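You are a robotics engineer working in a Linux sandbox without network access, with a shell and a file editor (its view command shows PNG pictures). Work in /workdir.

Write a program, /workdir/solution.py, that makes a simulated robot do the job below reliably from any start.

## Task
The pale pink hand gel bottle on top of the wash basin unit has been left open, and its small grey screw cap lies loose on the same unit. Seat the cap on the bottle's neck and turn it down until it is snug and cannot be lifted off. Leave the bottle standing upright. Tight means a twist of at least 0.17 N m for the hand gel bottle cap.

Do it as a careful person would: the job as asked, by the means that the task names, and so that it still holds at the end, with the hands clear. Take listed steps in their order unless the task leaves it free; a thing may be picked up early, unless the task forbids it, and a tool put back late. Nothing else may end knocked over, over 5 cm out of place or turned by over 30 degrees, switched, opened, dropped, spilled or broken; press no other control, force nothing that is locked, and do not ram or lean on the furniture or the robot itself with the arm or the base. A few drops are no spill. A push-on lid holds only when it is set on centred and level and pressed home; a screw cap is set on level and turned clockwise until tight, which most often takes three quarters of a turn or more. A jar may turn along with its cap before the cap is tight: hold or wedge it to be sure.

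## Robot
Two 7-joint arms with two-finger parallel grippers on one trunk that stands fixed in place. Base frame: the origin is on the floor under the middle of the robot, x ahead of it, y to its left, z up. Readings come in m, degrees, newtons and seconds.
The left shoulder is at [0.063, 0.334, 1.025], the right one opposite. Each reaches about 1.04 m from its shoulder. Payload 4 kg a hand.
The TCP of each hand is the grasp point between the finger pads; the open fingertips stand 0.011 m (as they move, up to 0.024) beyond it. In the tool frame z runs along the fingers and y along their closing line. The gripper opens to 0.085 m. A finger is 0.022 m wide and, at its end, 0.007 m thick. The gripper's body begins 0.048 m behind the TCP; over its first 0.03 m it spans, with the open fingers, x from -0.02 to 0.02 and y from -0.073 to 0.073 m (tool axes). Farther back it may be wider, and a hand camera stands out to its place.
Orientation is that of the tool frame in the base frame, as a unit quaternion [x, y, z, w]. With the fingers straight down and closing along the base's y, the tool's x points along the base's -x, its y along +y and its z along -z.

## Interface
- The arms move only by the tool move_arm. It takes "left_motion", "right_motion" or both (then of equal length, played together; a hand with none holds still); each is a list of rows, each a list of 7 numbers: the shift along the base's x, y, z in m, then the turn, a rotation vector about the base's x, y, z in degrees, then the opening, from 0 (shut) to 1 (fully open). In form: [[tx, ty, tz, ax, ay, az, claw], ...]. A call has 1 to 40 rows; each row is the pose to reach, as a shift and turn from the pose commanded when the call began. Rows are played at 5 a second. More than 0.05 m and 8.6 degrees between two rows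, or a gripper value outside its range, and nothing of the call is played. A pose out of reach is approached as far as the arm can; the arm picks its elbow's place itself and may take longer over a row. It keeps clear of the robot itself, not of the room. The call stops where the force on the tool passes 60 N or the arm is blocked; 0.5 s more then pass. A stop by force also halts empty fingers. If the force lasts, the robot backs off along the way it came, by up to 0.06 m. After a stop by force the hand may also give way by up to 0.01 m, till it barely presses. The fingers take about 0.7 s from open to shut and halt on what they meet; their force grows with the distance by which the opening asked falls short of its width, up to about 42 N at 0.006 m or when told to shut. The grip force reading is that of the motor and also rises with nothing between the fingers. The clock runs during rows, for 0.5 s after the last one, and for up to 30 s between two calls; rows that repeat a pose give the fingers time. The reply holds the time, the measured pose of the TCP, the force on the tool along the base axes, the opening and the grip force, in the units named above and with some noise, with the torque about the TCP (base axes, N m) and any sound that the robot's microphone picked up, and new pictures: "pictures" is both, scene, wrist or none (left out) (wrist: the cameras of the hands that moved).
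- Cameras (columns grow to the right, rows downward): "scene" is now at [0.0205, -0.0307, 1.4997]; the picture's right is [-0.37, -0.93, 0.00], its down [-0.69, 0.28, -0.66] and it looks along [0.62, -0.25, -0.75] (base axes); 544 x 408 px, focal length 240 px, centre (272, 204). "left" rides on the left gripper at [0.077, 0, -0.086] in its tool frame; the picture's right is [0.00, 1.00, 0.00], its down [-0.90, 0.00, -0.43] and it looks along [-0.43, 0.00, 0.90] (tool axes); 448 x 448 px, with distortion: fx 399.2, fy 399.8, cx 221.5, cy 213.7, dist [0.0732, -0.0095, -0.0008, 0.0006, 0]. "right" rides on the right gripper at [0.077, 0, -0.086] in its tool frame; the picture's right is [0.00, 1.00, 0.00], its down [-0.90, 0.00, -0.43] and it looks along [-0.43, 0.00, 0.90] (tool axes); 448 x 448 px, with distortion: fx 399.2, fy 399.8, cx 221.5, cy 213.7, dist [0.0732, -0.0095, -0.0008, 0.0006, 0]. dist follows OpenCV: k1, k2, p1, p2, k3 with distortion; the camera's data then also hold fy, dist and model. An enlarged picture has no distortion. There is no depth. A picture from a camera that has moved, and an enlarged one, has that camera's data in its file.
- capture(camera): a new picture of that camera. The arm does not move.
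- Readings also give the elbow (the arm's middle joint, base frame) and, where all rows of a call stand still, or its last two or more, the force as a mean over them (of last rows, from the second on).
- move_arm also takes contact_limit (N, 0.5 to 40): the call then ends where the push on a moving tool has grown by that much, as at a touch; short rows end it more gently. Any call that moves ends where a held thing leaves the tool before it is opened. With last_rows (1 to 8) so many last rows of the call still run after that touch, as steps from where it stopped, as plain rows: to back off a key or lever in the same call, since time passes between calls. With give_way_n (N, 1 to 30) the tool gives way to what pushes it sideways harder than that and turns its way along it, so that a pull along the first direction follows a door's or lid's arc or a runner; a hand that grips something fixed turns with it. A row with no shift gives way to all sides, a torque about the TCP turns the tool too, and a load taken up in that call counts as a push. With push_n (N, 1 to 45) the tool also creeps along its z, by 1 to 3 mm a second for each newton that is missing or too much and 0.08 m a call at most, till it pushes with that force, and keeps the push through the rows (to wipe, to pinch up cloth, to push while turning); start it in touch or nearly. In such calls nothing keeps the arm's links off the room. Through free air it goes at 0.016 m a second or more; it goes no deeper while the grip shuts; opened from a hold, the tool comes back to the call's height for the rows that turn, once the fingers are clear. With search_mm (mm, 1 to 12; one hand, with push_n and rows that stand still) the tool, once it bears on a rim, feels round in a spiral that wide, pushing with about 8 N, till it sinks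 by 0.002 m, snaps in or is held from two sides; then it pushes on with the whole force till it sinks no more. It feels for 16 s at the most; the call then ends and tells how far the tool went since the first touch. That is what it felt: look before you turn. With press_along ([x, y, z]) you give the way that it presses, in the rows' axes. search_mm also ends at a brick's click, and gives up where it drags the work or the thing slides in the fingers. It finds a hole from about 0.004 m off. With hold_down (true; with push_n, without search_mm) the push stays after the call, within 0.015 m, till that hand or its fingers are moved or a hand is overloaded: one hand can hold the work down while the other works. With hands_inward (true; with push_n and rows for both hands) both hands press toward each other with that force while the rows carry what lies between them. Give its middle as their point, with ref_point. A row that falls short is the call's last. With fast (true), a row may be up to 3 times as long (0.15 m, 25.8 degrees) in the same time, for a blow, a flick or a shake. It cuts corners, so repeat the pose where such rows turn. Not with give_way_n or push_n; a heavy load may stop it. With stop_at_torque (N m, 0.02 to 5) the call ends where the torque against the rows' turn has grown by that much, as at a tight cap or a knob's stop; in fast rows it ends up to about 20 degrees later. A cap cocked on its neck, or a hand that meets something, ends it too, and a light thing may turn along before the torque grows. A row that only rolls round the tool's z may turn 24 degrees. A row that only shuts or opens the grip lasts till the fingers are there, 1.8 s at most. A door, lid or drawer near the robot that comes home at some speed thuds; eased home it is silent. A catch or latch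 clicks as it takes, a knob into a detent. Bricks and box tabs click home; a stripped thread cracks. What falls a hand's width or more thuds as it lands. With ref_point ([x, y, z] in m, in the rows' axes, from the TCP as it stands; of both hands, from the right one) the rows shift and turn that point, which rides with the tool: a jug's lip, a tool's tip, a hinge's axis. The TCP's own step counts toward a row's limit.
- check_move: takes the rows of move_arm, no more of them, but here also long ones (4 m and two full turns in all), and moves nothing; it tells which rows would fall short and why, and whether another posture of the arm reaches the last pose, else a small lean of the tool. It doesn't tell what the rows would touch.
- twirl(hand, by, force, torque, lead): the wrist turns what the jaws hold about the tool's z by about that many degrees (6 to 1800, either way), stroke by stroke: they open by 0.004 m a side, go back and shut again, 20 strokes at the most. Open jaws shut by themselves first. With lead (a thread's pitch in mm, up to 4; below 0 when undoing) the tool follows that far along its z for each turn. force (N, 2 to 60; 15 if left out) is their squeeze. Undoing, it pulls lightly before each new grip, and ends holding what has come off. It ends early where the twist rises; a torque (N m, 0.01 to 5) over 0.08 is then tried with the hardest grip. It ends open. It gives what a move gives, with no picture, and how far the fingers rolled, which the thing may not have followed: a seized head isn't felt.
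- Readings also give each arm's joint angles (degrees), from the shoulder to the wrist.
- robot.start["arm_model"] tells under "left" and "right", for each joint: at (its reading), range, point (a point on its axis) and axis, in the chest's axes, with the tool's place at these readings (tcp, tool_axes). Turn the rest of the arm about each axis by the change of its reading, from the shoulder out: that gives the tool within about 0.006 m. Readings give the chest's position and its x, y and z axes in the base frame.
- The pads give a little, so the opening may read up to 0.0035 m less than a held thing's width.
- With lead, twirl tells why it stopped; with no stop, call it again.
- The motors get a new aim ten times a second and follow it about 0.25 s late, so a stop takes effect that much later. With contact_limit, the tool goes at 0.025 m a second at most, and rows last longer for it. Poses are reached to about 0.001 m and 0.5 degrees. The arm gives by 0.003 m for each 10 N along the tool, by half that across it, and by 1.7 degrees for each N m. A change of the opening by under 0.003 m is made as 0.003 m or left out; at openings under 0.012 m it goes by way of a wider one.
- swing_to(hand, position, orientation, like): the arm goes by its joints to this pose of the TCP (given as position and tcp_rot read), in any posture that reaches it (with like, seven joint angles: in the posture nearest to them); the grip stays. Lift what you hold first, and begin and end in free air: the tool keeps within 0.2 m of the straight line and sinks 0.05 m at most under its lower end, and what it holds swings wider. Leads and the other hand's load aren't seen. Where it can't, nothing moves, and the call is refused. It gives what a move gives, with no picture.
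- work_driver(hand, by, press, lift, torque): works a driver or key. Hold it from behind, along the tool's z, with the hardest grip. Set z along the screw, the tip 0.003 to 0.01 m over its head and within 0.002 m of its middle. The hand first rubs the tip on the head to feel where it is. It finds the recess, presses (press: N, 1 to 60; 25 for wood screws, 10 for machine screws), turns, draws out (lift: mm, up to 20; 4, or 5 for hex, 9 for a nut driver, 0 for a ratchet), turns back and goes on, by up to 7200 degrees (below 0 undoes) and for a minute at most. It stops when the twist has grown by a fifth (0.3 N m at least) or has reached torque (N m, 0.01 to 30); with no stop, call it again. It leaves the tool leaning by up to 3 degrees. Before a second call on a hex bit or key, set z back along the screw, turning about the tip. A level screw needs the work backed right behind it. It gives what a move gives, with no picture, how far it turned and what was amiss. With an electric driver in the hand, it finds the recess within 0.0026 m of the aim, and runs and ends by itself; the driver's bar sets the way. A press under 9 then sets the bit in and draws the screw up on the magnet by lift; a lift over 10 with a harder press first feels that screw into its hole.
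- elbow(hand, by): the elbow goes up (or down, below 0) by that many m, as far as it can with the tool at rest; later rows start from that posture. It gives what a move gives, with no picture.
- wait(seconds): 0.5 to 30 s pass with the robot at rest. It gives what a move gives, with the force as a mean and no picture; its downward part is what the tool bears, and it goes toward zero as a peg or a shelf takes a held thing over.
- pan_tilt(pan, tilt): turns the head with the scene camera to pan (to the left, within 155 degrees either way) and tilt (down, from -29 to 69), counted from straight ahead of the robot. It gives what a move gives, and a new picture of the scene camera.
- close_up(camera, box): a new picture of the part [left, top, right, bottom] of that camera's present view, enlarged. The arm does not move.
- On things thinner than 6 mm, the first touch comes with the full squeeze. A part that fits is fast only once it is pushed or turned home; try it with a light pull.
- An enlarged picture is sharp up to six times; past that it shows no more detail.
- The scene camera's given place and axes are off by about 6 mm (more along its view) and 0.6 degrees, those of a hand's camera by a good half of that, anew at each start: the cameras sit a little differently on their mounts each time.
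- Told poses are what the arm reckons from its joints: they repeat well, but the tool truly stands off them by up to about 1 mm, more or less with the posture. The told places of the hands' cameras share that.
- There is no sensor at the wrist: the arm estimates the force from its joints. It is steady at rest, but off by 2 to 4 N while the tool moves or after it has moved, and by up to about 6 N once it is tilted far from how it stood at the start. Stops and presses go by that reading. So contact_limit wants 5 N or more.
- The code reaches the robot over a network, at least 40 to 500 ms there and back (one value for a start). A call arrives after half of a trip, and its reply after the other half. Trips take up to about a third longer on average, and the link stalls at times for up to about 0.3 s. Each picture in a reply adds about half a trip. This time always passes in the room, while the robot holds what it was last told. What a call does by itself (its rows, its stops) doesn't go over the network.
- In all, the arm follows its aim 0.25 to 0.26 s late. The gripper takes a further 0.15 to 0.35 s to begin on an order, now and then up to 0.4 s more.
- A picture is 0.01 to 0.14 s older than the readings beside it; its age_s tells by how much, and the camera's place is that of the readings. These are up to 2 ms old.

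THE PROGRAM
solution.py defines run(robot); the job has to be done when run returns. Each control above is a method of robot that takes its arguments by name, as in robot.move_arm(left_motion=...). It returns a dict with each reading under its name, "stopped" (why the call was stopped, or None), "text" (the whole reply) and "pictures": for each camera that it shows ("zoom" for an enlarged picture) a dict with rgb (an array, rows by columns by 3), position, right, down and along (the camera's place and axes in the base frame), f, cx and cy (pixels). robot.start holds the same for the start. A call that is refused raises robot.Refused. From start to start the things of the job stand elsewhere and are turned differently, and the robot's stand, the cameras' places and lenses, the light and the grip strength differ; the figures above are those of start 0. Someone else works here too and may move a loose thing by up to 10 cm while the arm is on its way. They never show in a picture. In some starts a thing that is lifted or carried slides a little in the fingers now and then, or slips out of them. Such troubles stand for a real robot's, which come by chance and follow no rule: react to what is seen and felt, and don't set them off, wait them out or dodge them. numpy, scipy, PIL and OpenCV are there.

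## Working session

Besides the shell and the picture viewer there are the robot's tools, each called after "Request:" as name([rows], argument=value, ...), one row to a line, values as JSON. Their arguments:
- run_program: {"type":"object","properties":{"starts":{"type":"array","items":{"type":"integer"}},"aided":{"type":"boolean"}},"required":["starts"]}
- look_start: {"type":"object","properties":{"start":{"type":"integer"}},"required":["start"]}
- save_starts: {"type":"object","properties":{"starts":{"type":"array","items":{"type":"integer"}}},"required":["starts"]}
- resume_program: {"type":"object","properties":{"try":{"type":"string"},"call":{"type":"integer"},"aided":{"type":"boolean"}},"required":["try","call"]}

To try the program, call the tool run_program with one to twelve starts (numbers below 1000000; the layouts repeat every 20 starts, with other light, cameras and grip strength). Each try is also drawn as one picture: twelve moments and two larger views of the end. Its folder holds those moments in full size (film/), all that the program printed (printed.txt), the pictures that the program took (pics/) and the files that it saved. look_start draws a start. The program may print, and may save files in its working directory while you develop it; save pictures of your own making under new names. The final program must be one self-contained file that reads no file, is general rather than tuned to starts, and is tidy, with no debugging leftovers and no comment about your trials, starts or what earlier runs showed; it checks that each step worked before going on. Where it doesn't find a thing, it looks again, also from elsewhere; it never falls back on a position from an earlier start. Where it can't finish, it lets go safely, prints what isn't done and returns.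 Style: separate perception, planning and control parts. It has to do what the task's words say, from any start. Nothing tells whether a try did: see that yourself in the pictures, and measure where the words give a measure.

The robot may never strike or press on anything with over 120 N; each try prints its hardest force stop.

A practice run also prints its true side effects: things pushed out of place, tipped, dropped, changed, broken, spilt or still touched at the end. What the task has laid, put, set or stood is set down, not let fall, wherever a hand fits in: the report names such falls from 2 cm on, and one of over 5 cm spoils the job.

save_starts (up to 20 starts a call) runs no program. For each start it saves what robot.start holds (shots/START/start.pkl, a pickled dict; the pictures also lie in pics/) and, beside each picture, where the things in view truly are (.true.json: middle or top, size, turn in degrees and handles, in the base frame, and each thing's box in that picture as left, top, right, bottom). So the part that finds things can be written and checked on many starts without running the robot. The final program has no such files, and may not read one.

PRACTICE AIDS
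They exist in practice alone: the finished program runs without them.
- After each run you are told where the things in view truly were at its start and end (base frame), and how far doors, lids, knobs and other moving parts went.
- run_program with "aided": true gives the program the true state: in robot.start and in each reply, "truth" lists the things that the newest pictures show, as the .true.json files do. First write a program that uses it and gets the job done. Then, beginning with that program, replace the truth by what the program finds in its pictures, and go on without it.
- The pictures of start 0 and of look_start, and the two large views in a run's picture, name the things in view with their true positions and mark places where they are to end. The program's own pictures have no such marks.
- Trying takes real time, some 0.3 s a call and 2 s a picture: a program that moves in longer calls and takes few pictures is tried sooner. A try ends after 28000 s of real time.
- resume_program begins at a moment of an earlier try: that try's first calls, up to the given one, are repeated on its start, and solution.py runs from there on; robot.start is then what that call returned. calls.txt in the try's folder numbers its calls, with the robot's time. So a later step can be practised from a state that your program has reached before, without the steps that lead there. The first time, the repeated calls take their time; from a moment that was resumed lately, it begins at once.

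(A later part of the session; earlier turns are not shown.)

```bash
cd /workdir && for f in find_bottle find_bottle_again measure_bottle measure_cap; do echo $f $(grep -h "fit $f " runs/01[56]*/log.txt | sed -E 's/.*\] //' | sort | awk '{a[NR]=$0} END{print a[1],a[2],a[3],a[4],a[5],a[6],"med",a[int(NR/2)],"max",a[NR]}'); done; for d in runs/01[56]*; do tail -3 $d/log.txt | grep fit | sed -E 's/ +fit //' | tr '\n' ' '; echo; done; sed -n '/^# Planning/,$p' dev/main.py | sed -n '/^class Job/,$p'
```

```text
find_bottle 0.54 0.57 0.58 0.59 0.60 0.60 med 0.61 max 0.70
find_bottle_again 0.58 0.59 0.59 0.60 0.60 0.60 med 0.63 max 0.69
measure_bottle 0.47 0.48 0.49 0.50 0.50 0.51 med 0.62 max 0.67
measure_cap 0.64 0.64 0.65 0.65 0.66 0.66 med 0.73 max 0.80

find_bottle_again [0.6711, 0.054, 0.8255] 0.63 measure_cap [0.6676, 0.0537, 0.9551] 0.67 
find_bottle_again [0.7225, 0.0099, 0.8282] 0.62 measure_cap [0.7224, 0.01, 0.9566] 0.70 
find_bottle_again [0.6067, 0.0578, 0.8266] 0.62 measure_cap [0.6064, 0.0587, 0.9558] 0.74 
find_bottle_again [0.6738, 0.0021, 0.8274] 0.64 measure_cap [0.674, 0.0014, 0.9565] 0.71 
find_bottle_again [0.6385, -0.0002, 0.8274] 0.59 measure_cap [0.6358, 0.0001, 0.9565] 0.68 
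find_bottle_again [0.6721, 0.0027, 0.8263] 0.60 measure_cap [0.6692, 0.0025, 0.9559] 0.70 
find_bottle_again [0.6368, 0.0031, 0.8279] 0.60 measure_cap [0.6339, 0.0033, 0.957] 0.71 
find_bottle_again [0.6666, 0.0517, 0.8269] 0.62 measure_cap [0.6663, 0.0521, 0.9557] 0.64 
find_bottle_again [0.6743, 0.0584, 0.8266] 0.62 measure_cap [0.6718, 0.0584, 0.9566] 0.74 
find_bottle_again [0.6071, 0.0532, 0.8273] 0.63 measure_cap [0.6049, 0.0541, 0.9565] 0.75 
class Job:
    """The steps of the job, each with its check, and the way back from any of them."""

    def __init__(self, robot):
        self.link = Link(robot)
        self.left, self.right = Hand(self.link, "left"), Hand(self.link, "right")
        self.ready = False
        self.cap_home = None          # where the cap was picked up
        self.cap_offset = None        # from the right TCP to the cap
        self.cap_on_neck = False
        self.bottle = None            # where the bottle was last seen
        self.bottle_home = None       # where the bottle was taken from
        self.bottle_offset = None     # from the left TCP to the bottle
        self.at_bottle = False        # whether the left hand has to back out from the bottle

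    def attempt(self):
        if not self.ready:
            self.get_ready()
        if not self.right.holds(CAP_RADIUS):
            self.pick_cap()
        self.hold_bottle()
        self.bring_bottle_within_reach()
        if self.cap_on_neck:
            self.reach_for_seated_cap()
        else:
            self.seat_cap()
        self.turn_cap_down()
        self.try_pull()
        self.nip_tight()
        self.withdraw_right()
        self.release_bottle()
        self.inspect()

    def get_ready(self):
        self.right.go(RIGHT_REST, DOWNWARD)
        self.right.calibrate_camera()
        for swing in LEFT_SWINGS:
            self.left.swing(*swing)
        self.left.go(LEFT_REST, FORWARD)
        self.left.calibrate_camera()
        self.ready = True

    def survey(self):
        """Looks from station to station until it has seen both things; gives the cap and the views."""
        views, cap, self.bottle = [], None, None
        self.right.opening = FULL_OPENING
        for station in SURVEY_STATIONS:
            self.right.go(station, DOWNWARD)
            views.append(self.right.look())
            if len(views) < 2:
                continue
            if cap is None:
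                cap = find_cap(views)
            if self.bottle is None:
                self.bottle = find_bottle(views[-2:])
            if cap is not None and self.bottle is not None:
                return cap, views
        raise Setback(f"the {'cap' if cap is None else 'bottle'} is nowhere to be seen standing upright")

    def pick_cap(self):
        """Finds the cap and takes it, unless it sits on the neck already."""
        cap, views = self.survey()
        self.cap_on_neck = is_on_neck(cap, self.bottle)
        self.right.opening = CAP_CLEAR_OPENING
        if self.cap_on_neck:
            self.right.go(beside_neck(self.bottle), DOWNWARD)
            return
        for height in (self.bottle[2] + OVER_BOTTLE - cap[2], 0.068):
            self.right.go(cap + height * Z, DOWNWARD)
            views.append(self.right.look())
            seen = find_cap(views)
            if seen is None or distance(seen, cap) > 0.01:
                raise Setback("the cap is no longer where it was")
            cap = seen
        self.right.go(cap + 0.035 * Z, DOWNWARD, step=0.02)
        if self.right.lower_to_touch(0.035 - CAP_GRIP_DEPTH):
            self.right.shift(0.002 * Z)
        self.right.set_opening(0.0)
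        self.check_cap_held("the fingers missed the cap")
        self.cap_home, self.cap_offset = cap, cap - self.right.position
        aside = waiting_place(cap, self.bottle)
        self.right.shift((aside - self.right.position) * Z, step=0.01)
        self.right.go(aside, DOWNWARD, step=0.02)
        self.check_cap_held("the cap slipped out")

    def check_cap_held(self, trouble):
        if not self.right.holds(CAP_RADIUS):
            raise Setback(trouble)

    def hold_bottle(self):
        """Closes in on the bottle, each time only after two looks agree on its place, and grips it."""
        self.left.opening = FULL_OPENING
        self.at_bottle = True
        self.left.go(bottle_grip(self.bottle, FAR_STANDOFF), FORWARD)
        close = False
        for _ in range(6):
            if self.bottle_has_moved():
                self.back_out()
                standoff = max(FAR_STANDOFF, self.bottle[0] - self.left.position[0] - 0.03)
                self.left.go(bottle_grip(self.bottle, standoff), FORWARD)
                close = False
            elif not close:
                self.left.go(bottle_grip(self.bottle, NEAR_STANDOFF), FORWARD, step=0.02)
                close = True
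            else:
                self.left.go(bottle_grip(self.bottle), FORWARD, step=0.015)
                self.bottle_home = self.bottle
                self.grip_bottle()
                return
        raise Setback("the bottle does not stay in one place")

    def bottle_has_moved(self):
        expected = self.bottle
        seen = find_bottle_again(self.left.look(), expected)
        if seen is None:
            raise Setback("the bottle is no longer in the left hand's view")
        self.bottle = seen
        return distance(seen, expected) > 0.012

    def grip_bottle(self):
        """Centres the open hand on the bottle, grips it and notes how it sits there."""
        self.look_between_fingers()
        self.left.go(bottle_grip(self.bottle), FORWARD, step=0.005)
        self.left.set_opening(BOTTLE_GRIP_OPENING)
        self.check_bottle_held()
        self.look_between_fingers()
        self.bottle_offset = self.bottle - self.left.position

    def look_between_fingers(self):
        seen = measure_bottle(self.left.look(), self.bottle)
        if seen is None:
            raise Setback("the bottle does not stand upright between the fingers")
        self.bottle = seen

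    def check_bottle_held(self):
        if not self.left.holds(BODY_RADIUS):
            raise Setback("the left hand does not hold the bottle")

    def bring_bottle_within_reach(self):
        """Moves the bottle if need be; it then settles upright on its own before a fresh grip."""
        if self.carry_bottle(working_place(self.bottle)):
            self.left.set_opening(FULL_OPENING)
            self.grip_bottle()

    def carry_bottle(self, place):
        """Carries the bottle low over its surface and stands it down; tells whether it had to."""
        offset = (place - self.bottle) * [1, 1, 0]
        if np.linalg.norm(offset) < 0.004:
            return False
        before = self.left.position
        try:
            self.left.shift(0.009 * Z, step=0.005)
            self.left.shift(offset, step=0.012)
            self.left.lower_to_touch(0.016, step=0.0015)
        finally:
            self.bottle = self.bottle + (self.left.position - before) * [1, 1, 0]
        return True

    def cap_at_fingers(self):
        """Measures the cap between the right hand's fingers, where it may have slid."""
        cap = measure_cap(self.right.look(), self.right.position + self.cap_offset, [0.006, 0.003, 0.012])
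        if cap is None:
            raise Setback("the cap does not sit level between the fingers")
        self.cap_offset = cap - self.right.position
        return cap

    def cap_over_foot(self):
        """Where the cap is from the held bottle's foot, if possible by the camera that measured the bottle."""
        self.check_bottle_held()
        cap = measure_cap(self.left.look(), self.right.position + self.cap_offset, [0.004, 0.004, 0.009])
        if cap is None:
            cap = self.cap_at_fingers()
        return cap - (self.left.position + self.bottle_offset)

    def line_up_cap(self):
        """Brings the cap from over the bottle to just above the rim of the neck."""
        self.check_cap_held("the cap slipped out")
        miss = self.cap_at_fingers() - (self.bottle + (CAP_ON_RIM + 0.0025) * Z)
        self.right.go(self.right.position - miss, DOWNWARD, step=0.005)
        for _ in range(3):
            miss = self.cap_over_foot() * [1, 1, 0]
            if np.linalg.norm(miss) < 0.0006:
                return
            self.right.shift(-miss)

    def cap_is_seated(self):
        self.check_cap_held("the cap slipped out")
        place = self.cap_over_foot()
        return place[2] < CAP_SEATED + 0.003 and np.linalg.norm(place[:2]) < 0.004

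    def seat_cap(self):
        """Sets the cap onto the neck, feeling for the way in if it lands on the rim."""
        self.move_over_neck()
        for _ in range(3):
            self.line_up_cap()
            self.right.lower_to_touch(0.02)
            self.cap_on_neck = self.cap_is_seated()
            if not self.cap_on_neck:
                self.right.play([[0.0] * 7] * 5, push_n=8, search_mm=4)
                self.cap_on_neck = self.cap_is_seated()
            if self.cap_on_neck:
                return
            self.right.shift(0.018 * Z, step=0.005)
        raise Setback("the cap does not go onto the neck")

    def move_over_neck(self):
        self.right.go(beside_neck(self.bottle), DOWNWARD, step=0.02)
        self.right.go(self.bottle + OVER_BOTTLE * Z, DOWNWARD, step=0.02)

    def reach_for_seated_cap(self):
        self.move_over_neck()
        self.cap_offset = self.bottle + CAP_SEATED * Z - self.right.position

    def straddle_cap(self):
        """Puts the open fingers round the cap, on its axis and with the camera in front."""
        self.right.set_opening(CAP_CLEAR_OPENING)
        self.right.go(self.right.position, DOWNWARD)
        cap = self.cap_at_fingers()
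        self.right.go(cap + CAP_GRIP_DEPTH * Z, DOWNWARD, step=0.005)
        self.cap_offset = cap - self.right.position

    def twirl(self, degrees, torque):
        """Turns the cap stroke by stroke, unwinds the open hand and tells whether the twist rose."""
        roll = self.right.wrist_roll
        stop = self.link.call("twirl", hand="right", by=degrees, force=20, torque=torque,
                              lead=float(np.sign(degrees)) * THREAD_PITCH_MM)
        self.right.set_opening(CAP_CLEAR_OPENING)
        self.right.shift(np.zeros(3), turn=(roll - self.right.wrist_roll) * Z)
        return "twist" in (stop or "")

    def turn_cap_down(self):
        """Turns clockwise until the twist rises; a cap that binds too high is undone again."""
        self.straddle_cap()
        for _ in range(3):
            resisted = self.twirl(540, TWIRL_TORQUE)
            self.straddle_cap()
            if resisted:
                break
        else:
            raise Setback("the cap turns without getting tight")
        if self.cap_over_foot()[2] > CAP_HOME + 0.002:
            self.twirl(-360, 2 * FINAL_TORQUE)
            raise Setback("the cap bound before it was home")

    def try_pull(self):
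        self.right.set_opening(0.0)
        self.check_cap_held("the fingers missed the cap")
        before = self.cap_over_foot()[2]
        self.right.shift(0.003 * Z, rest=2)
        after = self.cap_over_foot()[2]
        self.right.shift(-0.003 * Z, rest=2)
        if after - before > 0.0015:
            raise Setback("the cap can be lifted off")

    def twist(self):
        """The torque between cap and bottle, as the mean of what the two wrists feel."""
        return (self.right.reading("ft_torque")[2] - self.left.reading("ft_torque")[2]) / 2

    def nip_tight(self):
        """Turns on in small steps to the final torque, or as near to it as the fingers' hold allows."""
        slack, peak = self.twist(), 0.0
        for _ in range(12):
            self.right.shift(np.zeros(3), turn=-1.5 * Z, rest=2)
            peak = max(peak, self.twist() - slack)
            if peak >= FINAL_TORQUE:
                return
        if peak < TWIRL_TORQUE:
            raise Setback("the cap does not take the full twist")

    def withdraw_right(self):
        """Takes the right hand up and aside; it keeps the cap only if that is off the neck."""
        if self.cap_on_neck or not self.right.holds(CAP_RADIUS):
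            self.right.set_opening(CAP_CLEAR_OPENING)
        if self.bottle is not None:
            self.right.shift(max(self.bottle[2] + OVER_BOTTLE - self.right.position[2], 0) * Z, step=0.01)
            self.right.go(beside_neck(working_place(self.bottle)), DOWNWARD, step=0.03)

    def release_bottle(self):
        """Stands the bottle where it was found, if the right hand is out of the way, and backs out."""
        if self.left.holds(BODY_RADIUS) and distance(self.right.position[:2], self.bottle[:2]) > 0.1:
            self.carry_bottle(self.bottle_home)
        self.left.set_opening(FULL_OPENING)
        if self.at_bottle:
            self.back_out()

    def back_out(self):
        room = self.bottle[0] - self.left.position[0]
        self.left.shift(-np.clip(FAR_STANDOFF - room, 0, FAR_STANDOFF) * X)

    def inspect(self):
        view = self.left.look()
        bottle = find_bottle_again(view, self.bottle)
        if bottle is None or measure_cap(view, bottle + CAP_HOME * Z, 0.002) is None:
            raise Setback("the bottle is not seen upright with its cap on")
        self.rest_left()

    def rest_left(self):
        if self.at_bottle:
            self.left.go(LEFT_REST, FORWARD)
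            self.at_bottle = False

    def put_cap_back(self):
        if self.right.holds(CAP_RADIUS) and distance(self.cap_home, self.bottle) > 0.07:
            self.right.go(self.cap_home + OVER_BOTTLE * Z, DOWNWARD, step=0.02)
            self.right.go(self.cap_home + 0.04 * Z, DOWNWARD, step=0.02)
            self.right.lower_to_touch(0.04)
            self.right.shift(0.001 * Z)
            self.right.set_opening(CAP_CLEAR_OPENING)
            self.withdraw_right()

    def let_go(self):
        """Sets down whatever is held and takes both hands clear, as far as each part of that works."""
        for step in (self.withdraw_right, self.release_bottle, self.rest_left, self.put_cap_back):
            try:
                step()
            except Setback as setback:
                print(f"While letting go: {setback}.")


def run(robot):
    job = Job(robot)
    for _ in range(4):
        try:
            job.attempt()
        except Setback as setback:
            print(f"Setback: {setback}.")
            job.let_go()
        else:
            print("Done: the cap is tight on the upright bottle.")
            return
    print("Not done: the cap is not known to be tight on the bottle.")
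```

```bash
cd /workdir && wc -l dev/main.py && cat dev/main.py | head -520
```

```text
815 dev/main.py
"""Screws the loose grey cap onto the open hand gel bottle.

The right hand picks the cap up from above and the left hand holds the bottle
from the front. The left hand's camera lines the cap up with the neck; the right
hand seats it, turns it down, tries it with a light pull and nips it tight.

Lengths are in metres and places in the base frame unless said otherwise. The
place of the cap is its centre, that of the bottle is the middle of its foot.
"""
import cv2
import numpy as np
from scipy.spatial.transform import Rotation

X, Y, Z = np.eye(3)

# The cap.
CAP_RADIUS, CAP_FACE_RADIUS, CAP_HEIGHT = 0.0153, 0.0147, 0.0158
THREAD_PITCH_MM = 3.7

# The bottle; heights count from its foot.
BODY_RADIUS, LABEL_BOTTOM, LABEL_TOP = 0.0288, 0.0176, 0.0829
GEL_RADIUS, GEL_BOTTOM, GEL_TOP = 0.0263, 0.0025, 0.072
COLLAR_RADIUS, COLLAR_BORE, COLLAR_BOTTOM, COLLAR_TOP = 0.015, 0.0116, 0.1151, 0.1168

# Height of the cap over the bottle's foot: on the rim, in the thread's start, turned home.
CAP_ON_RIM, CAP_SEATED, CAP_HOME = 0.141, 0.132, 0.129

# The hands: full opening, and the camera's design place and axes in the tool frame.
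FULL_OPENING = 0.085
CAMERA_PLACE = np.array([0.077, 0.0, -0.086])
CAMERA_AXES = Rotation.from_euler("zy", [90, -25.5], degrees=True).as_matrix()

# The light strip that each finger pad shows to the camera, at the opening named first.
STRIP_OPENING = 0.051
STRIP_X, STRIP_INSIDE, STRIP_OUTSIDE, STRIP_REAR, STRIP_TIP = 0.011, 0.0015, 0.0066, -0.017, 0.0184


class Setback(Exception):
    """A step did not work; the text says how."""


def unit(vector):
    return vector / np.linalg.norm(vector, axis=-1, keepdims=True)


def distance(a, b):
    return float(np.linalg.norm(a - b))


# --------------------------------------------------------------------------------------
# Perception
# --------------------------------------------------------------------------------------

class View:
    """A hand camera's picture, free of distortion, with the place that it was taken from.

    Its tones are log brightness, red over green and blue over green, each counted from
    the picture's white, so that exposure and colour cast drop out.
    """

    def __init__(self, picture, tool_position, tool_axes, camera_place):
        self.eye = tool_position + tool_axes @ camera_place
        self.axes = tool_axes @ CAMERA_AXES
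        self.focal = picture["f"]
        self.lens = np.array([[picture["f"], 0, picture["cx"]],
                              [0, picture["fy"], picture["cy"]],
                              [0, 0, 1]])
        self.size = picture["rgb"].shape[1::-1]
        maps = cv2.initUndistortRectifyMap(self.lens, np.array(picture["dist"]), None,
                                           self.lens, self.size, cv2.CV_32FC1)
        rgb = cv2.remap(picture["rgb"], *maps, cv2.INTER_CUBIC, borderMode=cv2.BORDER_REPLICATE)
        red, green, blue = cv2.split(np.log(cv2.GaussianBlur(np.float32(rgb), (0, 0), 0.7) + 20))
        tones = np.dstack([(red + green + blue) / 3, red - green, blue - green])
        unclipped = tones[rgb.max(axis=2) < 245]
        brightest = unclipped[unclipped[:, 0] >= np.quantile(unclipped[:, 0], 0.85)]
        self.tones = tones - np.float32([np.quantile(tones[..., 0], 0.92), *np.median(brightest, axis=0)[1:]])

    def project(self, points):
        scaled = (points - self.eye) @ self.axes @ self.lens.T
        return scaled[..., :2] / np.maximum(scaled[..., 2:], 1e-3)

    def rays(self, pixels):
        scaled = np.column_stack([pixels, np.ones(len(pixels))])
        return unit(scaled @ np.linalg.inv(self.lens).T @ self.axes.T)

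    def tones_at(self, pixels):
        columns, rows = np.float32(np.moveaxis(pixels, -1, 0))
        return cv2.remap(self.tones, columns, rows, cv2.INTER_LINEAR, borderMode=cv2.BORDER_REPLICATE)


# An outline is a table of edge points. A row holds the point, the edge's direction and
# the change of tone that is expected toward the edge's right-hand side in the picture.
ANY_CHANGE, LIGHTER, PINKER = np.zeros(3), np.array([1.0, 0, 0]), np.array([0, 2.0, 0])


def line(start, end, count, change=ANY_CHANGE):
    start, end = np.array(start), np.array(end)
    return np.hstack([np.linspace(start, end, count), np.tile([*unit(end - start), *change], (count, 1))])


def arc(radius, height, start, end, count, change=ANY_CHANGE):
    angles = start + (end - start) * (np.arange(count) + 0.5) / count
    cos, sin, zero = np.cos(angles), np.sin(angles), np.zeros(count)
    return np.column_stack([radius * cos, radius * sin, zero + height, -sin, cos, zero,
                            np.tile(change, (count, 1))])


def facing_angles(eye, radius):
    """The angles between which an upright cylinder round the origin faces the eye."""
    middle = np.arctan2(eye[1], eye[0])
    half = np.arccos(radius / max(np.hypot(eye[0], eye[1]), radius))
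    return middle - half, middle + half


def near_arc(eye, radius, height, count, change=ANY_CHANGE):
    start, end = facing_angles(eye, radius)
    margin = 0.05 * (end - start)
    return arc(radius, height, start + margin, end - margin, count, change)


def far_arc(eye, radius, height, count, change=ANY_CHANGE):
    start, end = facing_angles(eye, radius)
    return arc(radius, height, end, start + 2 * np.pi, count, change)


def flanks(eye, radius, bottom, top, count):
    feet = [radius * np.array([np.cos(angle), np.sin(angle), 0]) for angle in facing_angles(eye, radius)]
    return np.vstack([line(foot + bottom * Z, foot + top * Z, count) for foot in feet])


def cap_outline(eye):
    half = CAP_HEIGHT / 2
    return np.vstack([far_arc(eye, CAP_FACE_RADIUS, half, 28),
                      near_arc(eye, CAP_FACE_RADIUS, half, 10),
                      near_arc(eye, CAP_RADIUS, -half, 20),
                      flanks(eye, CAP_RADIUS, -0.8 * half, 0.8 * half, 6)])


def bottle_top_outline(eye):
    return np.vstack([far_arc(eye, COLLAR_RADIUS, COLLAR_TOP, 18),
                      near_arc(eye, COLLAR_RADIUS, COLLAR_BOTTOM, 16),
                      near_arc(eye, COLLAR_BORE, COLLAR_TOP, 10),
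                      far_arc(eye, COLLAR_BORE, COLLAR_BOTTOM, 12),
                      far_arc(eye, GEL_RADIUS, GEL_TOP, 24, -PINKER),
                      near_arc(eye, BODY_RADIUS, LABEL_TOP, 16, -PINKER)])


def bottle_outline(eye):
    return np.vstack([bottle_top_outline(eye),
                      near_arc(eye, BODY_RADIUS, LABEL_BOTTOM, 10, PINKER),
                      near_arc(eye, GEL_RADIUS, GEL_BOTTOM, 10, -PINKER),
                      flanks(eye, BODY_RADIUS, LABEL_BOTTOM, LABEL_TOP, 8)])


def strips_outline(opening):
    """The light strips of both finger pads, in the tool frame."""
    parts = []
    for side in (-1, 1):
        inner, outer = side * (opening / 2 + STRIP_INSIDE), side * (opening / 2 + STRIP_OUTSIDE)
        inset, change = side * 0.0007, side * LIGHTER
        parts += [
            line([STRIP_X, inner, STRIP_REAR + 0.002], [STRIP_X, inner, STRIP_TIP - 0.003], 20, change),
            line([STRIP_X, outer, STRIP_TIP - 0.011], [STRIP_X, outer, STRIP_REAR + 0.002], 12, change),
            line([STRIP_X, outer - inset, STRIP_REAR], [STRIP_X, inner + inset, STRIP_REAR], 8, change),
            line([STRIP_X - 0.001, inner + inset, STRIP_TIP], [STRIP_X - 0.001, outer - inset, STRIP_TIP], 5)]
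    return np.vstack(parts)


def lattice(reach, step):
    """Offsets that fill a box of the given half sizes."""
    counts = np.round(np.broadcast_to(reach, 3) / step)
    return step * np.stack(np.meshgrid(*[np.arange(-n, n + 1) for n in counts]), axis=-1).reshape(-1, 3)


def edge_scores(view, outline_from, places, step):
    """How well the picture's edges bear an outline out at each place, from 0 to 1."""
    middle = places.mean(axis=0)
    points, directions, expected = np.hsplit(outline_from(view.eye - middle), 3)
    along = unit(view.project(middle + points + 1e-4 * directions) - view.project(middle + points))
    gap = max(1.3, 0.6 * step * view.focal / distance(view.eye, middle))
    across = gap * np.column_stack([-along[:, 1], along[:, 0]])
    scores = []
    for batch in np.array_split(places, len(places) // 4000 + 1):
        pixels = view.project(batch[:, None] + points)
        change = view.tones_at(pixels + across) - view.tones_at(pixels - across)
        strength = np.where(expected.any(axis=1), np.maximum((change * expected).sum(axis=-1), 0),
                            np.linalg.norm(change, axis=-1))
        in_view = ((pixels > 1) & (pixels < np.array(view.size) - 2)).all(axis=-1)
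        scores.append((in_view * strength / (strength + 0.06)).mean(axis=1))
    return np.concatenate(scores)


def refine(views, outline_from, places, step):
    """The score and the place of an outline's best fit, searched from coarse to fine."""
    while True:
        scores = np.mean([edge_scores(view, outline_from, places, step) for view in views], axis=0)
        best = places[scores.argmax()]
        if step < 0.00015:
            return scores.max(), best
        places, step = best + lattice(2 * step, step / 2), step / 2


def fit_outline(views, outline_from, regions, step, least_score):
    """The best place for an outline in any of the regions; None if even that one fits badly."""
    score, place = max((refine(views, outline_from, places, step) for places in regions),
                       key=lambda fit: fit[0], default=(0, None))
    return place if score >= least_score else None


def find_camera_place(picture, opening):
    """Where a hand's camera truly sits in the tool frame, from its view of its own finger pads."""
    view = View(picture, np.zeros(3), np.eye(3), CAMERA_PLACE)
    shift = fit_outline([view], lambda eye: strips_outline(opening),
                        [lattice([0.009, 0.009, 0.016], 0.001)], 0.001, least_score=0.7)
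    return None if shift is None else CAMERA_PLACE - shift


def fit_circle(points):
    """Centre, radius and mean relative error of a circle through most of the points."""
    weights = np.ones(len(points))
    terms, squares = np.column_stack([2 * points, weights]), (points ** 2).sum(axis=1)
    for _ in range(5):
        *centre, rest = np.linalg.lstsq(terms * weights[:, None], squares * weights, rcond=None)[0]
        radius = np.sqrt(rest + np.dot(centre, centre))
        errors = np.linalg.norm(points - centre, axis=1) / radius - 1
        weights = 1 / np.hypot(1, errors / 0.03)
    return centre, radius, np.abs(errors).mean()


def grey_discs(view):
    """Level discs of plain grey, each as its offset from the eye and its radius per metre of drop."""
    light, red, blue = cv2.split(cv2.GaussianBlur(view.tones, (0, 0), 0.9))
    slope = np.hypot(cv2.Sobel(light, -1, 1, 0), cv2.Sobel(light, -1, 0, 1)) / 8
    plain = slope < max(0.006, 2.2 * np.quantile(slope, 0.25))
    grey = (light > -0.85) & (light < -0.12) & (np.abs(red + 0.02) < 0.08) & (np.abs(blue - 0.025) < 0.08)
    mask = cv2.morphologyEx(cv2.medianBlur(np.uint8(plain & grey), 5), cv2.MORPH_OPEN,
                            cv2.getStructuringElement(cv2.MORPH_ELLIPSE, (11, 11)))
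    discs = []
    for contour in cv2.findContours(mask, cv2.RETR_EXTERNAL, cv2.CHAIN_APPROX_NONE)[0]:
        rays = view.rays(contour[:, 0])
        if len(rays) >= 40 and rays[:, 2].max() < -0.2:
            centre, radius, error = fit_circle(rays[:, :2] / -rays[:, 2:])
            if error < 0.08:
                discs.append((np.array([*centre, -1.0]), radius))
    return discs


def crossing(sightings):
    """The point nearest to the sightings' rays, or None unless each shows a cap's face there."""
    flats = [np.eye(3) - np.outer(unit(ray), unit(ray)) for _, ray, _ in sightings]
    point = np.linalg.lstsq(sum(flats), sum(flat @ eye for flat, (eye, _, _) in zip(flats, sightings)),
                            rcond=None)[0]
    for flat, (eye, _, radius) in zip(flats, sightings):
        size = radius * (eye[2] - point[2]) / CAP_FACE_RADIUS
        if np.linalg.norm(flat @ (point - eye)) > 0.004 or not 0.7 < size < 1.02:
            return None
    return point


def find_cap(views):
    """The upright cap that the last view shows together with most of the earlier ones, or None."""
    earlier = [(view.eye, *disc) for view in views[-2::-1] for disc in grey_discs(view)]
    best = []
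    for disc in grey_discs(views[-1]):
        agreeing = [(views[-1].eye, *disc)]
        for sighting in earlier:
            if crossing(agreeing + [sighting]) is not None:
                agreeing.append(sighting)
        best = max(best, agreeing, key=len)
    if len(best) < 2:
        return None
    eye, ray, _ = best[0]
    return eye + ray * (eye[2] - crossing(best)[2]) - CAP_HEIGHT / 2 * Z


def pink_patches(view):
    """The two largest patches of pale pink, each as its ray and how far away the gel would be at most."""
    light, red, blue = cv2.split(view.tones)
    pink = (light > -0.4) & (red + blue > 0.09) & (red > 0.02) & (red < 0.2) & (blue > 0) & (blue < 0.15)
    mask = cv2.medianBlur(np.uint8(pink), 5)
    patches = []
    for _ in range(2):
        _, radius, _, pixel = cv2.minMaxLoc(cv2.distanceTransform(mask, cv2.DIST_L2, 5))
        if radius >= 8:
            patches.append((view.rays([pixel])[0], GEL_RADIUS * view.focal / radius))
            cv2.circle(mask, pixel, int(2 * radius), 0, cv2.FILLED)
    return patches


def find_bottle(views):
    """The upright bottle that all the views show from above, or None."""
    regions = []
    for view in views:
        for ray, farthest in pink_patches(view):
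            feet = view.eye + np.outer(np.arange(0.45 * farthest, farthest, 0.003), ray) - GEL_TOP * Z
            regions.append((feet[:, None] + lattice([0.014, 0.014, 0], 0.002)).reshape(-1, 3))
    return fit_outline(views, bottle_outline, regions, 0.002, least_score=0.48)


def find_bottle_again(view, last_seen):
    """The bottle from the side, where it was or anywhere that it may have been moved to, or None."""
    regions = [last_seen + lattice([0.008, 0.008, 0.006], 0.002)]
    regions += [last_seen + ahead * X + lattice([0.016, 0.11, 0.002], 0.002) for ahead in np.arange(-0.096, 0.1, 0.032)]
    return fit_outline([view], bottle_outline, regions, 0.002, least_score=0.48)


def measure_bottle(view, expected):
    """The bottle close to the camera, which shows its upper half only, or None."""
    region = expected + lattice([0.014, 0.01, 0.004], 0.001)
    return fit_outline([view], bottle_top_outline, [region], 0.001, least_score=0.44)


def measure_cap(view, expected, reach):
    """The level cap close to the camera, or None."""
    return fit_outline([view], cap_outline, [expected + lattice(reach, 0.0006)], 0.0006, least_score=0.56)


# --------------------------------------------------------------------------------------
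# Planning
# --------------------------------------------------------------------------------------

def sideways(yaw, pitch):
    """A hand that points ahead with its camera on top, turned left by yaw and down by pitch."""
    return Rotation.from_euler("ZYZ", [yaw, 90 + pitch, 180], degrees=True)


DOWNWARD = Rotation.from_quat([0, 1, 0, 0])
FORWARD = sideways(0, 4)

# The left arm's way into the posture with a level hand: position, orientation, joint angles.
LEFT_SWINGS = [([0.36, 0.10, 1.18], DOWNWARD, [36, 9, 0, 72, 0, 99, 143]),
               ([0.50, 0.00, 1.10], sideways(-22, 15), [55, 13, 9, 132, -30, -42, 16])]
LEFT_REST = np.array([0.37, 0.08, 0.96])
RIGHT_REST = np.array([0.40, -0.30, 1.18])

# From these the right hand's camera covers the space ahead, the middle first.
SURVEY_STATIONS = np.array([[0.47, -0.07, 1.12], [0.53, 0.02, 1.08], [0.57, -0.10, 1.08],
                            [0.55, -0.22, 1.06], [0.47, -0.28, 1.06], [0.56, -0.36, 1.06],
                            [0.42, -0.16, 1.10], [0.44, 0.00, 1.14]])

RIGHT_SHOULDER = np.array([0.063, -0.334, 1.025])
WRIST_BEHIND_TCP, WRIST_REACH = 0.309, 0.705

CAP_GRIP_DEPTH = 0.016        # from the TCP down to the cap, with the pads well over its side
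CAP_CLEAR_OPENING = 0.045
BOTTLE_GRIP_HEIGHT = 0.080    # high on the straight part, where the camera sees over the neck
BOTTLE_GRIP_OPENING = 0.046
FAR_STANDOFF, NEAR_STANDOFF = 0.16, 0.055
OVER_BOTTLE = 0.177           # TCP height over the foot at which the right hand and the cap clear the neck

TWIRL_TORQUE = 0.25           # N m, where turning stroke by stroke ends
FINAL_TORQUE = 0.35           # N m, twice what counts as tight, since the torque is only estimated


def is_on_neck(cap, bottle):
    return distance(cap, bottle + CAP_SEATED * Z) < 0.015


def waiting_place(cap, bottle):
    """Where the right hand keeps the cap, low and out of the left hand's way."""
    return np.array([cap[0], min(cap[1], bottle[1] - 0.18), bottle[2] + 0.075])


def bottle_grip(bottle, standoff=0.0):
    return bottle + BOTTLE_GRIP_HEIGHT * Z - standoff * X


def beside_neck(bottle):
    return bottle - 0.03 * X - 0.16 * Y + OVER_BOTTLE * Z


def working_place(bottle):
    """The bottle's place, drawn as far toward the robot as the upright right hand needs."""
    _, across, up = bottle + (OVER_BOTTLE + WRIST_BEHIND_TCP) * Z - RIGHT_SHOULDER
    farthest = RIGHT_SHOULDER[0] + np.sqrt(max(WRIST_REACH ** 2 - across ** 2 - up ** 2, 0))
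    return bottle - max(bottle[0] - farthest, 0) * X


def straight_rows(shift, turn, opening, step):
    """Rows for move_arm that make a shift and a turn (a rotation vector in degrees) evenly."""
    count = int(max(1, np.ceil(np.linalg.norm(shift) / step), np.ceil(np.linalg.norm(turn) / 7.5)))
    return [[*(np.r_[shift, turn] * row / count).tolist(), opening / FULL_OPENING] for row in range(1, count + 1)]


# --------------------------------------------------------------------------------------
# Control
# --------------------------------------------------------------------------------------

class Link:
    """The robot with its latest readings."""

    def __init__(self, robot):
        self.robot = robot
        self.readings = robot.start

    def call(self, control, **arguments):
        """Runs a control and returns why it stopped, or None."""
        try:
            self.readings = getattr(self.robot, control)(**arguments)
        except self.robot.Refused as refusal:
            raise Setback(f"{control} was refused: {refusal}") from refusal
        return self.readings["stopped"]


class Hand:
    """One arm with its gripper and its camera."""

    def __init__(self, link, side):
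        self.link, self.side = link, side
        self.opening = FULL_OPENING
        self.camera_place = None

    def reading(self, name):
        return self.link.readings[f"{self.side}_{name}"]

    @property
    def position(self):
        return np.array(self.reading("position"))

    @property
    def rotation(self):
        return Rotation.from_quat(self.reading("tcp_rot"))

    @property
    def wrist_roll(self):
        return self.reading("joint angles")[-1]

    def turn_to(self, rotation):
        return (rotation * self.rotation.inv()).as_rotvec(degrees=True)

    def holds(self, radius):
        """Whether the fingers press on something of that radius; the pads give a little."""
        width = self.reading("width")
        return width > self.opening + 0.003 and -0.006 < width - 2 * radius < 0.002

    def play(self, rows, **options):
        return self.link.call("move_arm", **{f"{self.side}_motion": rows}, pictures="none", **options)

    def shift(self, offset, turn=(0, 0, 0), step=0.02, rest=0):
        """Moves through free air by an offset and a turn, then rests for so many rows."""
        rows = straight_rows(offset, turn, self.opening, step)
        stop = self.play(rows + rows[-1:] * rest)
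        if stop:
            raise Setback(f"the {self.side} hand was stopped: {stop}")

    def go(self, position, rotation, step=0.04):
        """Moves straight to a pose; a second move makes up for an aim that a push has left off."""
        for tolerance in (0.003, 0.006):
            self.shift(position - self.position, self.turn_to(rotation), step)
            if distance(position, self.position) < tolerance and np.linalg.norm(self.turn_to(rotation)) < 3:
                return
        raise Setback(f"the {self.side} hand does not reach {np.round(position, 3)}")

    def swing(self, position, rotation, joints):
        stop = self.link.call("swing_to", hand=self.side, position=position,
                              orientation=rotation.as_quat().tolist(), like=joints)
        if stop:
            raise Setback(f"the {self.side} arm was stopped: {stop}")

    def lower_to_touch(self, depth, step=0.002):
        """Goes down gently by depth at the most and tells whether it touched."""
        return self.play(straight_rows(-depth * Z, (0, 0, 0), self.opening, step), contact_limit=6) is not None

    def set_opening(self, opening):
        self.opening = opening
        self.shift(np.zeros(3), rest=1)

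    def picture(self):
        return self.link.robot.capture(camera=self.side)["pictures"][self.side]

    def look(self):
        return View(self.picture(), self.position, self.rotation.as_matrix(), self.camera_place)

    def calibrate_camera(self):
        """Finds the camera's place on the hand, against another background if need be."""
        for offset in (np.zeros(3), 0.04 * Z, 0.04 * X):
            self.opening = STRIP_OPENING
            self.shift(offset, rest=1)
            self.camera_place = find_camera_place(self.picture(), self.reading("width"))
            if self.camera_place is not None:
                return
        raise Setback(f"the {self.side} camera does not show the finger pads")


class Job:
    """The steps of the job, each with its check, and the way back from any of them."""

    def __init__(self, robot):
        self.link = Link(robot)
        self.left, self.right = Hand(self.link, "left"), Hand(self.link, "right")
        self.ready = False
        self.cap_home = None          # where the cap was picked up
        self.cap_offset = None        # from the right TCP to the cap
        self.cap_on_neck = False
        self.bottle = None            # where the bottle was last seen
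        self.bottle_home = None       # where the bottle was taken from
        self.bottle_offset = None     # from the left TCP to the bottle
        self.at_bottle = False        # whether the left hand has to back out from the bottle

    def attempt(self):
        if not self.ready:
            self.get_ready()
        if not self.right.holds(CAP_RADIUS):
            self.pick_cap()
        self.hold_bottle()
        self.bring_bottle_within_reach()
        if self.cap_on_neck:
            self.reach_for_seated_cap()
        else:
            self.seat_cap()
        self.turn_cap_down()
        self.try_pull()
        self.nip_tight()
        self.withdraw_right()
        self.release_bottle()
        self.inspect()

    def get_ready(self):
        self.right.go(RIGHT_REST, DOWNWARD)
        self.right.calibrate_camera()
```

```bash
cd /workdir && sed -n 515,820p dev/main.py
```

```text
        self.release_bottle()
        self.inspect()

    def get_ready(self):
        self.right.go(RIGHT_REST, DOWNWARD)
        self.right.calibrate_camera()
        for swing in LEFT_SWINGS:
            self.left.swing(*swing)
        self.left.go(LEFT_REST, FORWARD)
        self.left.calibrate_camera()
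        self.ready = True

    def survey(self):
        """Looks from station to station until it has seen both things; gives the cap and the views."""
        views, cap, self.bottle = [], None, None
        self.right.opening = FULL_OPENING
        for station in SURVEY_STATIONS:
            self.right.go(station, DOWNWARD)
            views.append(self.right.look())
            if len(views) < 2:
                continue
            if cap is None:
                cap = find_cap(views)
            if self.bottle is None:
                self.bottle = find_bottle(views[-2:])
            if cap is not None and self.bottle is not None:
                return cap, views
        raise Setback(f"the {'cap' if cap is None else 'bottle'} is nowhere to be seen standing upright")

    def pick_cap(self):
        """Finds the cap and takes it, unless it sits on the neck already."""
        cap, views = self.survey()
        self.cap_on_neck = is_on_neck(cap, self.bottle)
        self.right.opening = CAP_CLEAR_OPENING
        if self.cap_on_neck:
            self.right.go(beside_neck(self.bottle), DOWNWARD)
            return
        for height in (self.bottle[2] + OVER_BOTTLE - cap[2], 0.068):
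            self.right.go(cap + height * Z, DOWNWARD)
            views.append(self.right.look())
            seen = find_cap(views)
            if seen is None or distance(seen, cap) > 0.01:
                raise Setback("the cap is no longer where it was")
            cap = seen
        self.right.go(cap + 0.035 * Z, DOWNWARD, step=0.02)
        if self.right.lower_to_touch(0.035 - CAP_GRIP_DEPTH):
            self.right.shift(0.002 * Z)
        self.right.set_opening(0.0)
        self.check_cap_held("the fingers missed the cap")
        self.cap_home, self.cap_offset = cap, cap - self.right.position
        aside = waiting_place(cap, self.bottle)
        self.right.shift((aside - self.right.position) * Z, step=0.01)
        self.right.go(aside, DOWNWARD, step=0.02)
        self.check_cap_held("the cap slipped out")

    def check_cap_held(self, trouble):
        if not self.right.holds(CAP_RADIUS):
            raise Setback(trouble)

    def hold_bottle(self):
        """Closes in on the bottle, each time only after two looks agree on its place, and grips it."""
        self.left.opening = FULL_OPENING
        self.at_bottle = True
        self.left.go(bottle_grip(self.bottle, FAR_STANDOFF), FORWARD)
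        close = False
        for _ in range(6):
            if self.bottle_has_moved():
                self.back_out()
                standoff = max(FAR_STANDOFF, self.bottle[0] - self.left.position[0] - 0.03)
                self.left.go(bottle_grip(self.bottle, standoff), FORWARD)
                close = False
            elif not close:
                self.left.go(bottle_grip(self.bottle, NEAR_STANDOFF), FORWARD, step=0.02)
                close = True
            else:
                self.left.go(bottle_grip(self.bottle), FORWARD, step=0.015)
                self.bottle_home = self.bottle
                self.grip_bottle()
                return
        raise Setback("the bottle does not stay in one place")

    def bottle_has_moved(self):
        expected = self.bottle
        seen = find_bottle_again(self.left.look(), expected)
        if seen is None:
            raise Setback("the bottle is no longer in the left hand's view")
        self.bottle = seen
        return distance(seen, expected) > 0.012

    def grip_bottle(self):
        """Centres the open hand on the bottle, grips it and notes how it sits there."""
        self.look_between_fingers()
        self.left.go(bottle_grip(self.bottle), FORWARD, step=0.005)
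        self.left.set_opening(BOTTLE_GRIP_OPENING)
        self.check_bottle_held()
        self.look_between_fingers()
        self.bottle_offset = self.bottle - self.left.position

    def look_between_fingers(self):
        seen = measure_bottle(self.left.look(), self.bottle)
        if seen is None:
            raise Setback("the bottle does not stand upright between the fingers")
        self.bottle = seen

    def check_bottle_held(self):
        if not self.left.holds(BODY_RADIUS):
            raise Setback("the left hand does not hold the bottle")

    def bring_bottle_within_reach(self):
        """Moves the bottle if need be; it then settles upright on its own before a fresh grip."""
        if self.carry_bottle(working_place(self.bottle)):
            self.left.set_opening(FULL_OPENING)
            self.grip_bottle()

    def carry_bottle(self, place):
        """Carries the bottle low over its surface and stands it down; tells whether it had to."""
        offset = (place - self.bottle) * [1, 1, 0]
        if np.linalg.norm(offset) < 0.004:
            return False
        before = self.left.position
        try:
            self.left.shift(0.009 * Z, step=0.005)
            self.left.shift(offset, step=0.012)
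            self.left.lower_to_touch(0.016, step=0.0015)
        finally:
            self.bottle = self.bottle + (self.left.position - before) * [1, 1, 0]
        return True

    def cap_at_fingers(self):
        """Measures the cap between the right hand's fingers, where it may have slid."""
        cap = measure_cap(self.right.look(), self.right.position + self.cap_offset, [0.006, 0.003, 0.012])
        if cap is None:
            raise Setback("the cap does not sit level between the fingers")
        self.cap_offset = cap - self.right.position
        return cap

    def cap_over_foot(self):
        """Where the cap is from the held bottle's foot, if possible by the camera that measured the bottle."""
        self.check_bottle_held()
        cap = measure_cap(self.left.look(), self.right.position + self.cap_offset, [0.004, 0.004, 0.009])
        if cap is None:
            cap = self.cap_at_fingers()
        return cap - (self.left.position + self.bottle_offset)

    def line_up_cap(self):
        """Brings the cap from over the bottle to just above the rim of the neck."""
        self.check_cap_held("the cap slipped out")
        miss = self.cap_at_fingers() - (self.bottle + (CAP_ON_RIM + 0.0025) * Z)
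        self.right.go(self.right.position - miss, DOWNWARD, step=0.005)
        for _ in range(3):
            miss = self.cap_over_foot() * [1, 1, 0]
            if np.linalg.norm(miss) < 0.0006:
                return
            self.right.shift(-miss)

    def cap_is_seated(self):
        self.check_cap_held("the cap slipped out")
        place = self.cap_over_foot()
        return place[2] < CAP_SEATED + 0.003 and np.linalg.norm(place[:2]) < 0.004

    def seat_cap(self):
        """Sets the cap onto the neck, feeling for the way in if it lands on the rim."""
        self.move_over_neck()
        for _ in range(3):
            self.line_up_cap()
            self.right.lower_to_touch(0.02)
            self.cap_on_neck = self.cap_is_seated()
            if not self.cap_on_neck:
                self.right.play([[0.0] * 7] * 5, push_n=8, search_mm=4)
                self.cap_on_neck = self.cap_is_seated()
            if self.cap_on_neck:
                return
            self.right.shift(0.018 * Z, step=0.005)
        raise Setback("the cap does not go onto the neck")

    def move_over_neck(self):
        self.right.go(beside_neck(self.bottle), DOWNWARD, step=0.02)
        self.right.go(self.bottle + OVER_BOTTLE * Z, DOWNWARD, step=0.02)

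    def reach_for_seated_cap(self):
        self.move_over_neck()
        self.cap_offset = self.bottle + CAP_SEATED * Z - self.right.position

    def straddle_cap(self):
        """Puts the open fingers round the cap, on its axis and with the camera in front."""
        self.right.set_opening(CAP_CLEAR_OPENING)
        self.right.go(self.right.position, DOWNWARD)
        cap = self.cap_at_fingers()
        self.right.go(cap + CAP_GRIP_DEPTH * Z, DOWNWARD, step=0.005)
        self.cap_offset = cap - self.right.position

    def twirl(self, degrees, torque):
        """Turns the cap stroke by stroke, unwinds the open hand and tells whether the twist rose."""
        roll = self.right.wrist_roll
        stop = self.link.call("twirl", hand="right", by=degrees, force=20, torque=torque,
                              lead=float(np.sign(degrees)) * THREAD_PITCH_MM)
        self.right.set_opening(CAP_CLEAR_OPENING)
        self.right.shift(np.zeros(3), turn=(roll - self.right.wrist_roll) * Z)
        return "twist" in (stop or "")

    def turn_cap_down(self):
        """Turns clockwise until the twist rises; a cap that binds too high is undone again."""
        self.straddle_cap()
        for _ in range(3):
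            resisted = self.twirl(540, TWIRL_TORQUE)
            self.straddle_cap()
            if resisted:
                break
        else:
            raise Setback("the cap turns without getting tight")
        if self.cap_over_foot()[2] > CAP_HOME + 0.002:
            self.twirl(-360, 2 * FINAL_TORQUE)
            raise Setback("the cap bound before it was home")

    def try_pull(self):
        self.right.set_opening(0.0)
        self.check_cap_held("the fingers missed the cap")
        before = self.cap_over_foot()[2]
        self.right.shift(0.003 * Z, rest=2)
        after = self.cap_over_foot()[2]
        self.right.shift(-0.003 * Z, rest=2)
        if after - before > 0.0015:
            raise Setback("the cap can be lifted off")

    def twist(self):
        """The torque between cap and bottle, as the mean of what the two wrists feel."""
        return (self.right.reading("ft_torque")[2] - self.left.reading("ft_torque")[2]) / 2

    def nip_tight(self):
        """Turns on in small steps to the final torque, or as near to it as the fingers' hold allows."""
        slack, peak = self.twist(), 0.0
        for _ in range(12):
            self.right.shift(np.zeros(3), turn=-1.5 * Z, rest=2)
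            peak = max(peak, self.twist() - slack)
            if peak >= FINAL_TORQUE:
                return
        if peak < TWIRL_TORQUE:
            raise Setback("the cap does not take the full twist")

    def withdraw_right(self):
        """Takes the right hand up and aside; it keeps the cap only if that is off the neck."""
        if self.cap_on_neck or not self.right.holds(CAP_RADIUS):
            self.right.set_opening(CAP_CLEAR_OPENING)
        if self.bottle is not None:
            self.right.shift(max(self.bottle[2] + OVER_BOTTLE - self.right.position[2], 0) * Z, step=0.01)
            self.right.go(beside_neck(working_place(self.bottle)), DOWNWARD, step=0.03)

    def release_bottle(self):
        """Stands the bottle where it was found, if the right hand is out of the way, and backs out."""
        if self.left.holds(BODY_RADIUS) and distance(self.right.position[:2], self.bottle[:2]) > 0.1:
            self.carry_bottle(self.bottle_home)
        self.left.set_opening(FULL_OPENING)
        if self.at_bottle:
            self.back_out()

    def back_out(self):
        room = self.bottle[0] - self.left.position[0]
        self.left.shift(-np.clip(FAR_STANDOFF - room, 0, FAR_STANDOFF) * X)

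    def inspect(self):
        view = self.left.look()
        bottle = find_bottle_again(view, self.bottle)
        if bottle is None or measure_cap(view, bottle + CAP_HOME * Z, 0.002) is None:
            raise Setback("the bottle is not seen upright with its cap on")
        self.rest_left()

    def rest_left(self):
        if self.at_bottle:
            self.left.go(LEFT_REST, FORWARD)
            self.at_bottle = False

    def put_cap_back(self):
        if self.right.holds(CAP_RADIUS) and distance(self.cap_home, self.bottle) > 0.07:
            self.right.go(self.cap_home + OVER_BOTTLE * Z, DOWNWARD, step=0.02)
            self.right.go(self.cap_home + 0.04 * Z, DOWNWARD, step=0.02)
            self.right.lower_to_touch(0.04)
            self.right.shift(0.001 * Z)
            self.right.set_opening(CAP_CLEAR_OPENING)
            self.withdraw_right()

    def let_go(self):
        """Sets down whatever is held and takes both hands clear, as far as each part of that works."""
        for step in (self.withdraw_right, self.release_bottle, self.rest_left, self.put_cap_back):
            try:
                step()
            except Setback as setback:
                print(f"While letting go: {setback}.")


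def run(robot):
    job = Job(robot)
    for _ in range(4):
        try:
            job.attempt()
        except Setback as setback:
            print(f"Setback: {setback}.")
            job.let_go()
        else:
            print("Done: the cap is tight on the upright bottle.")
            return
    print("Not done: the cap is not known to be tight on the bottle.")
```

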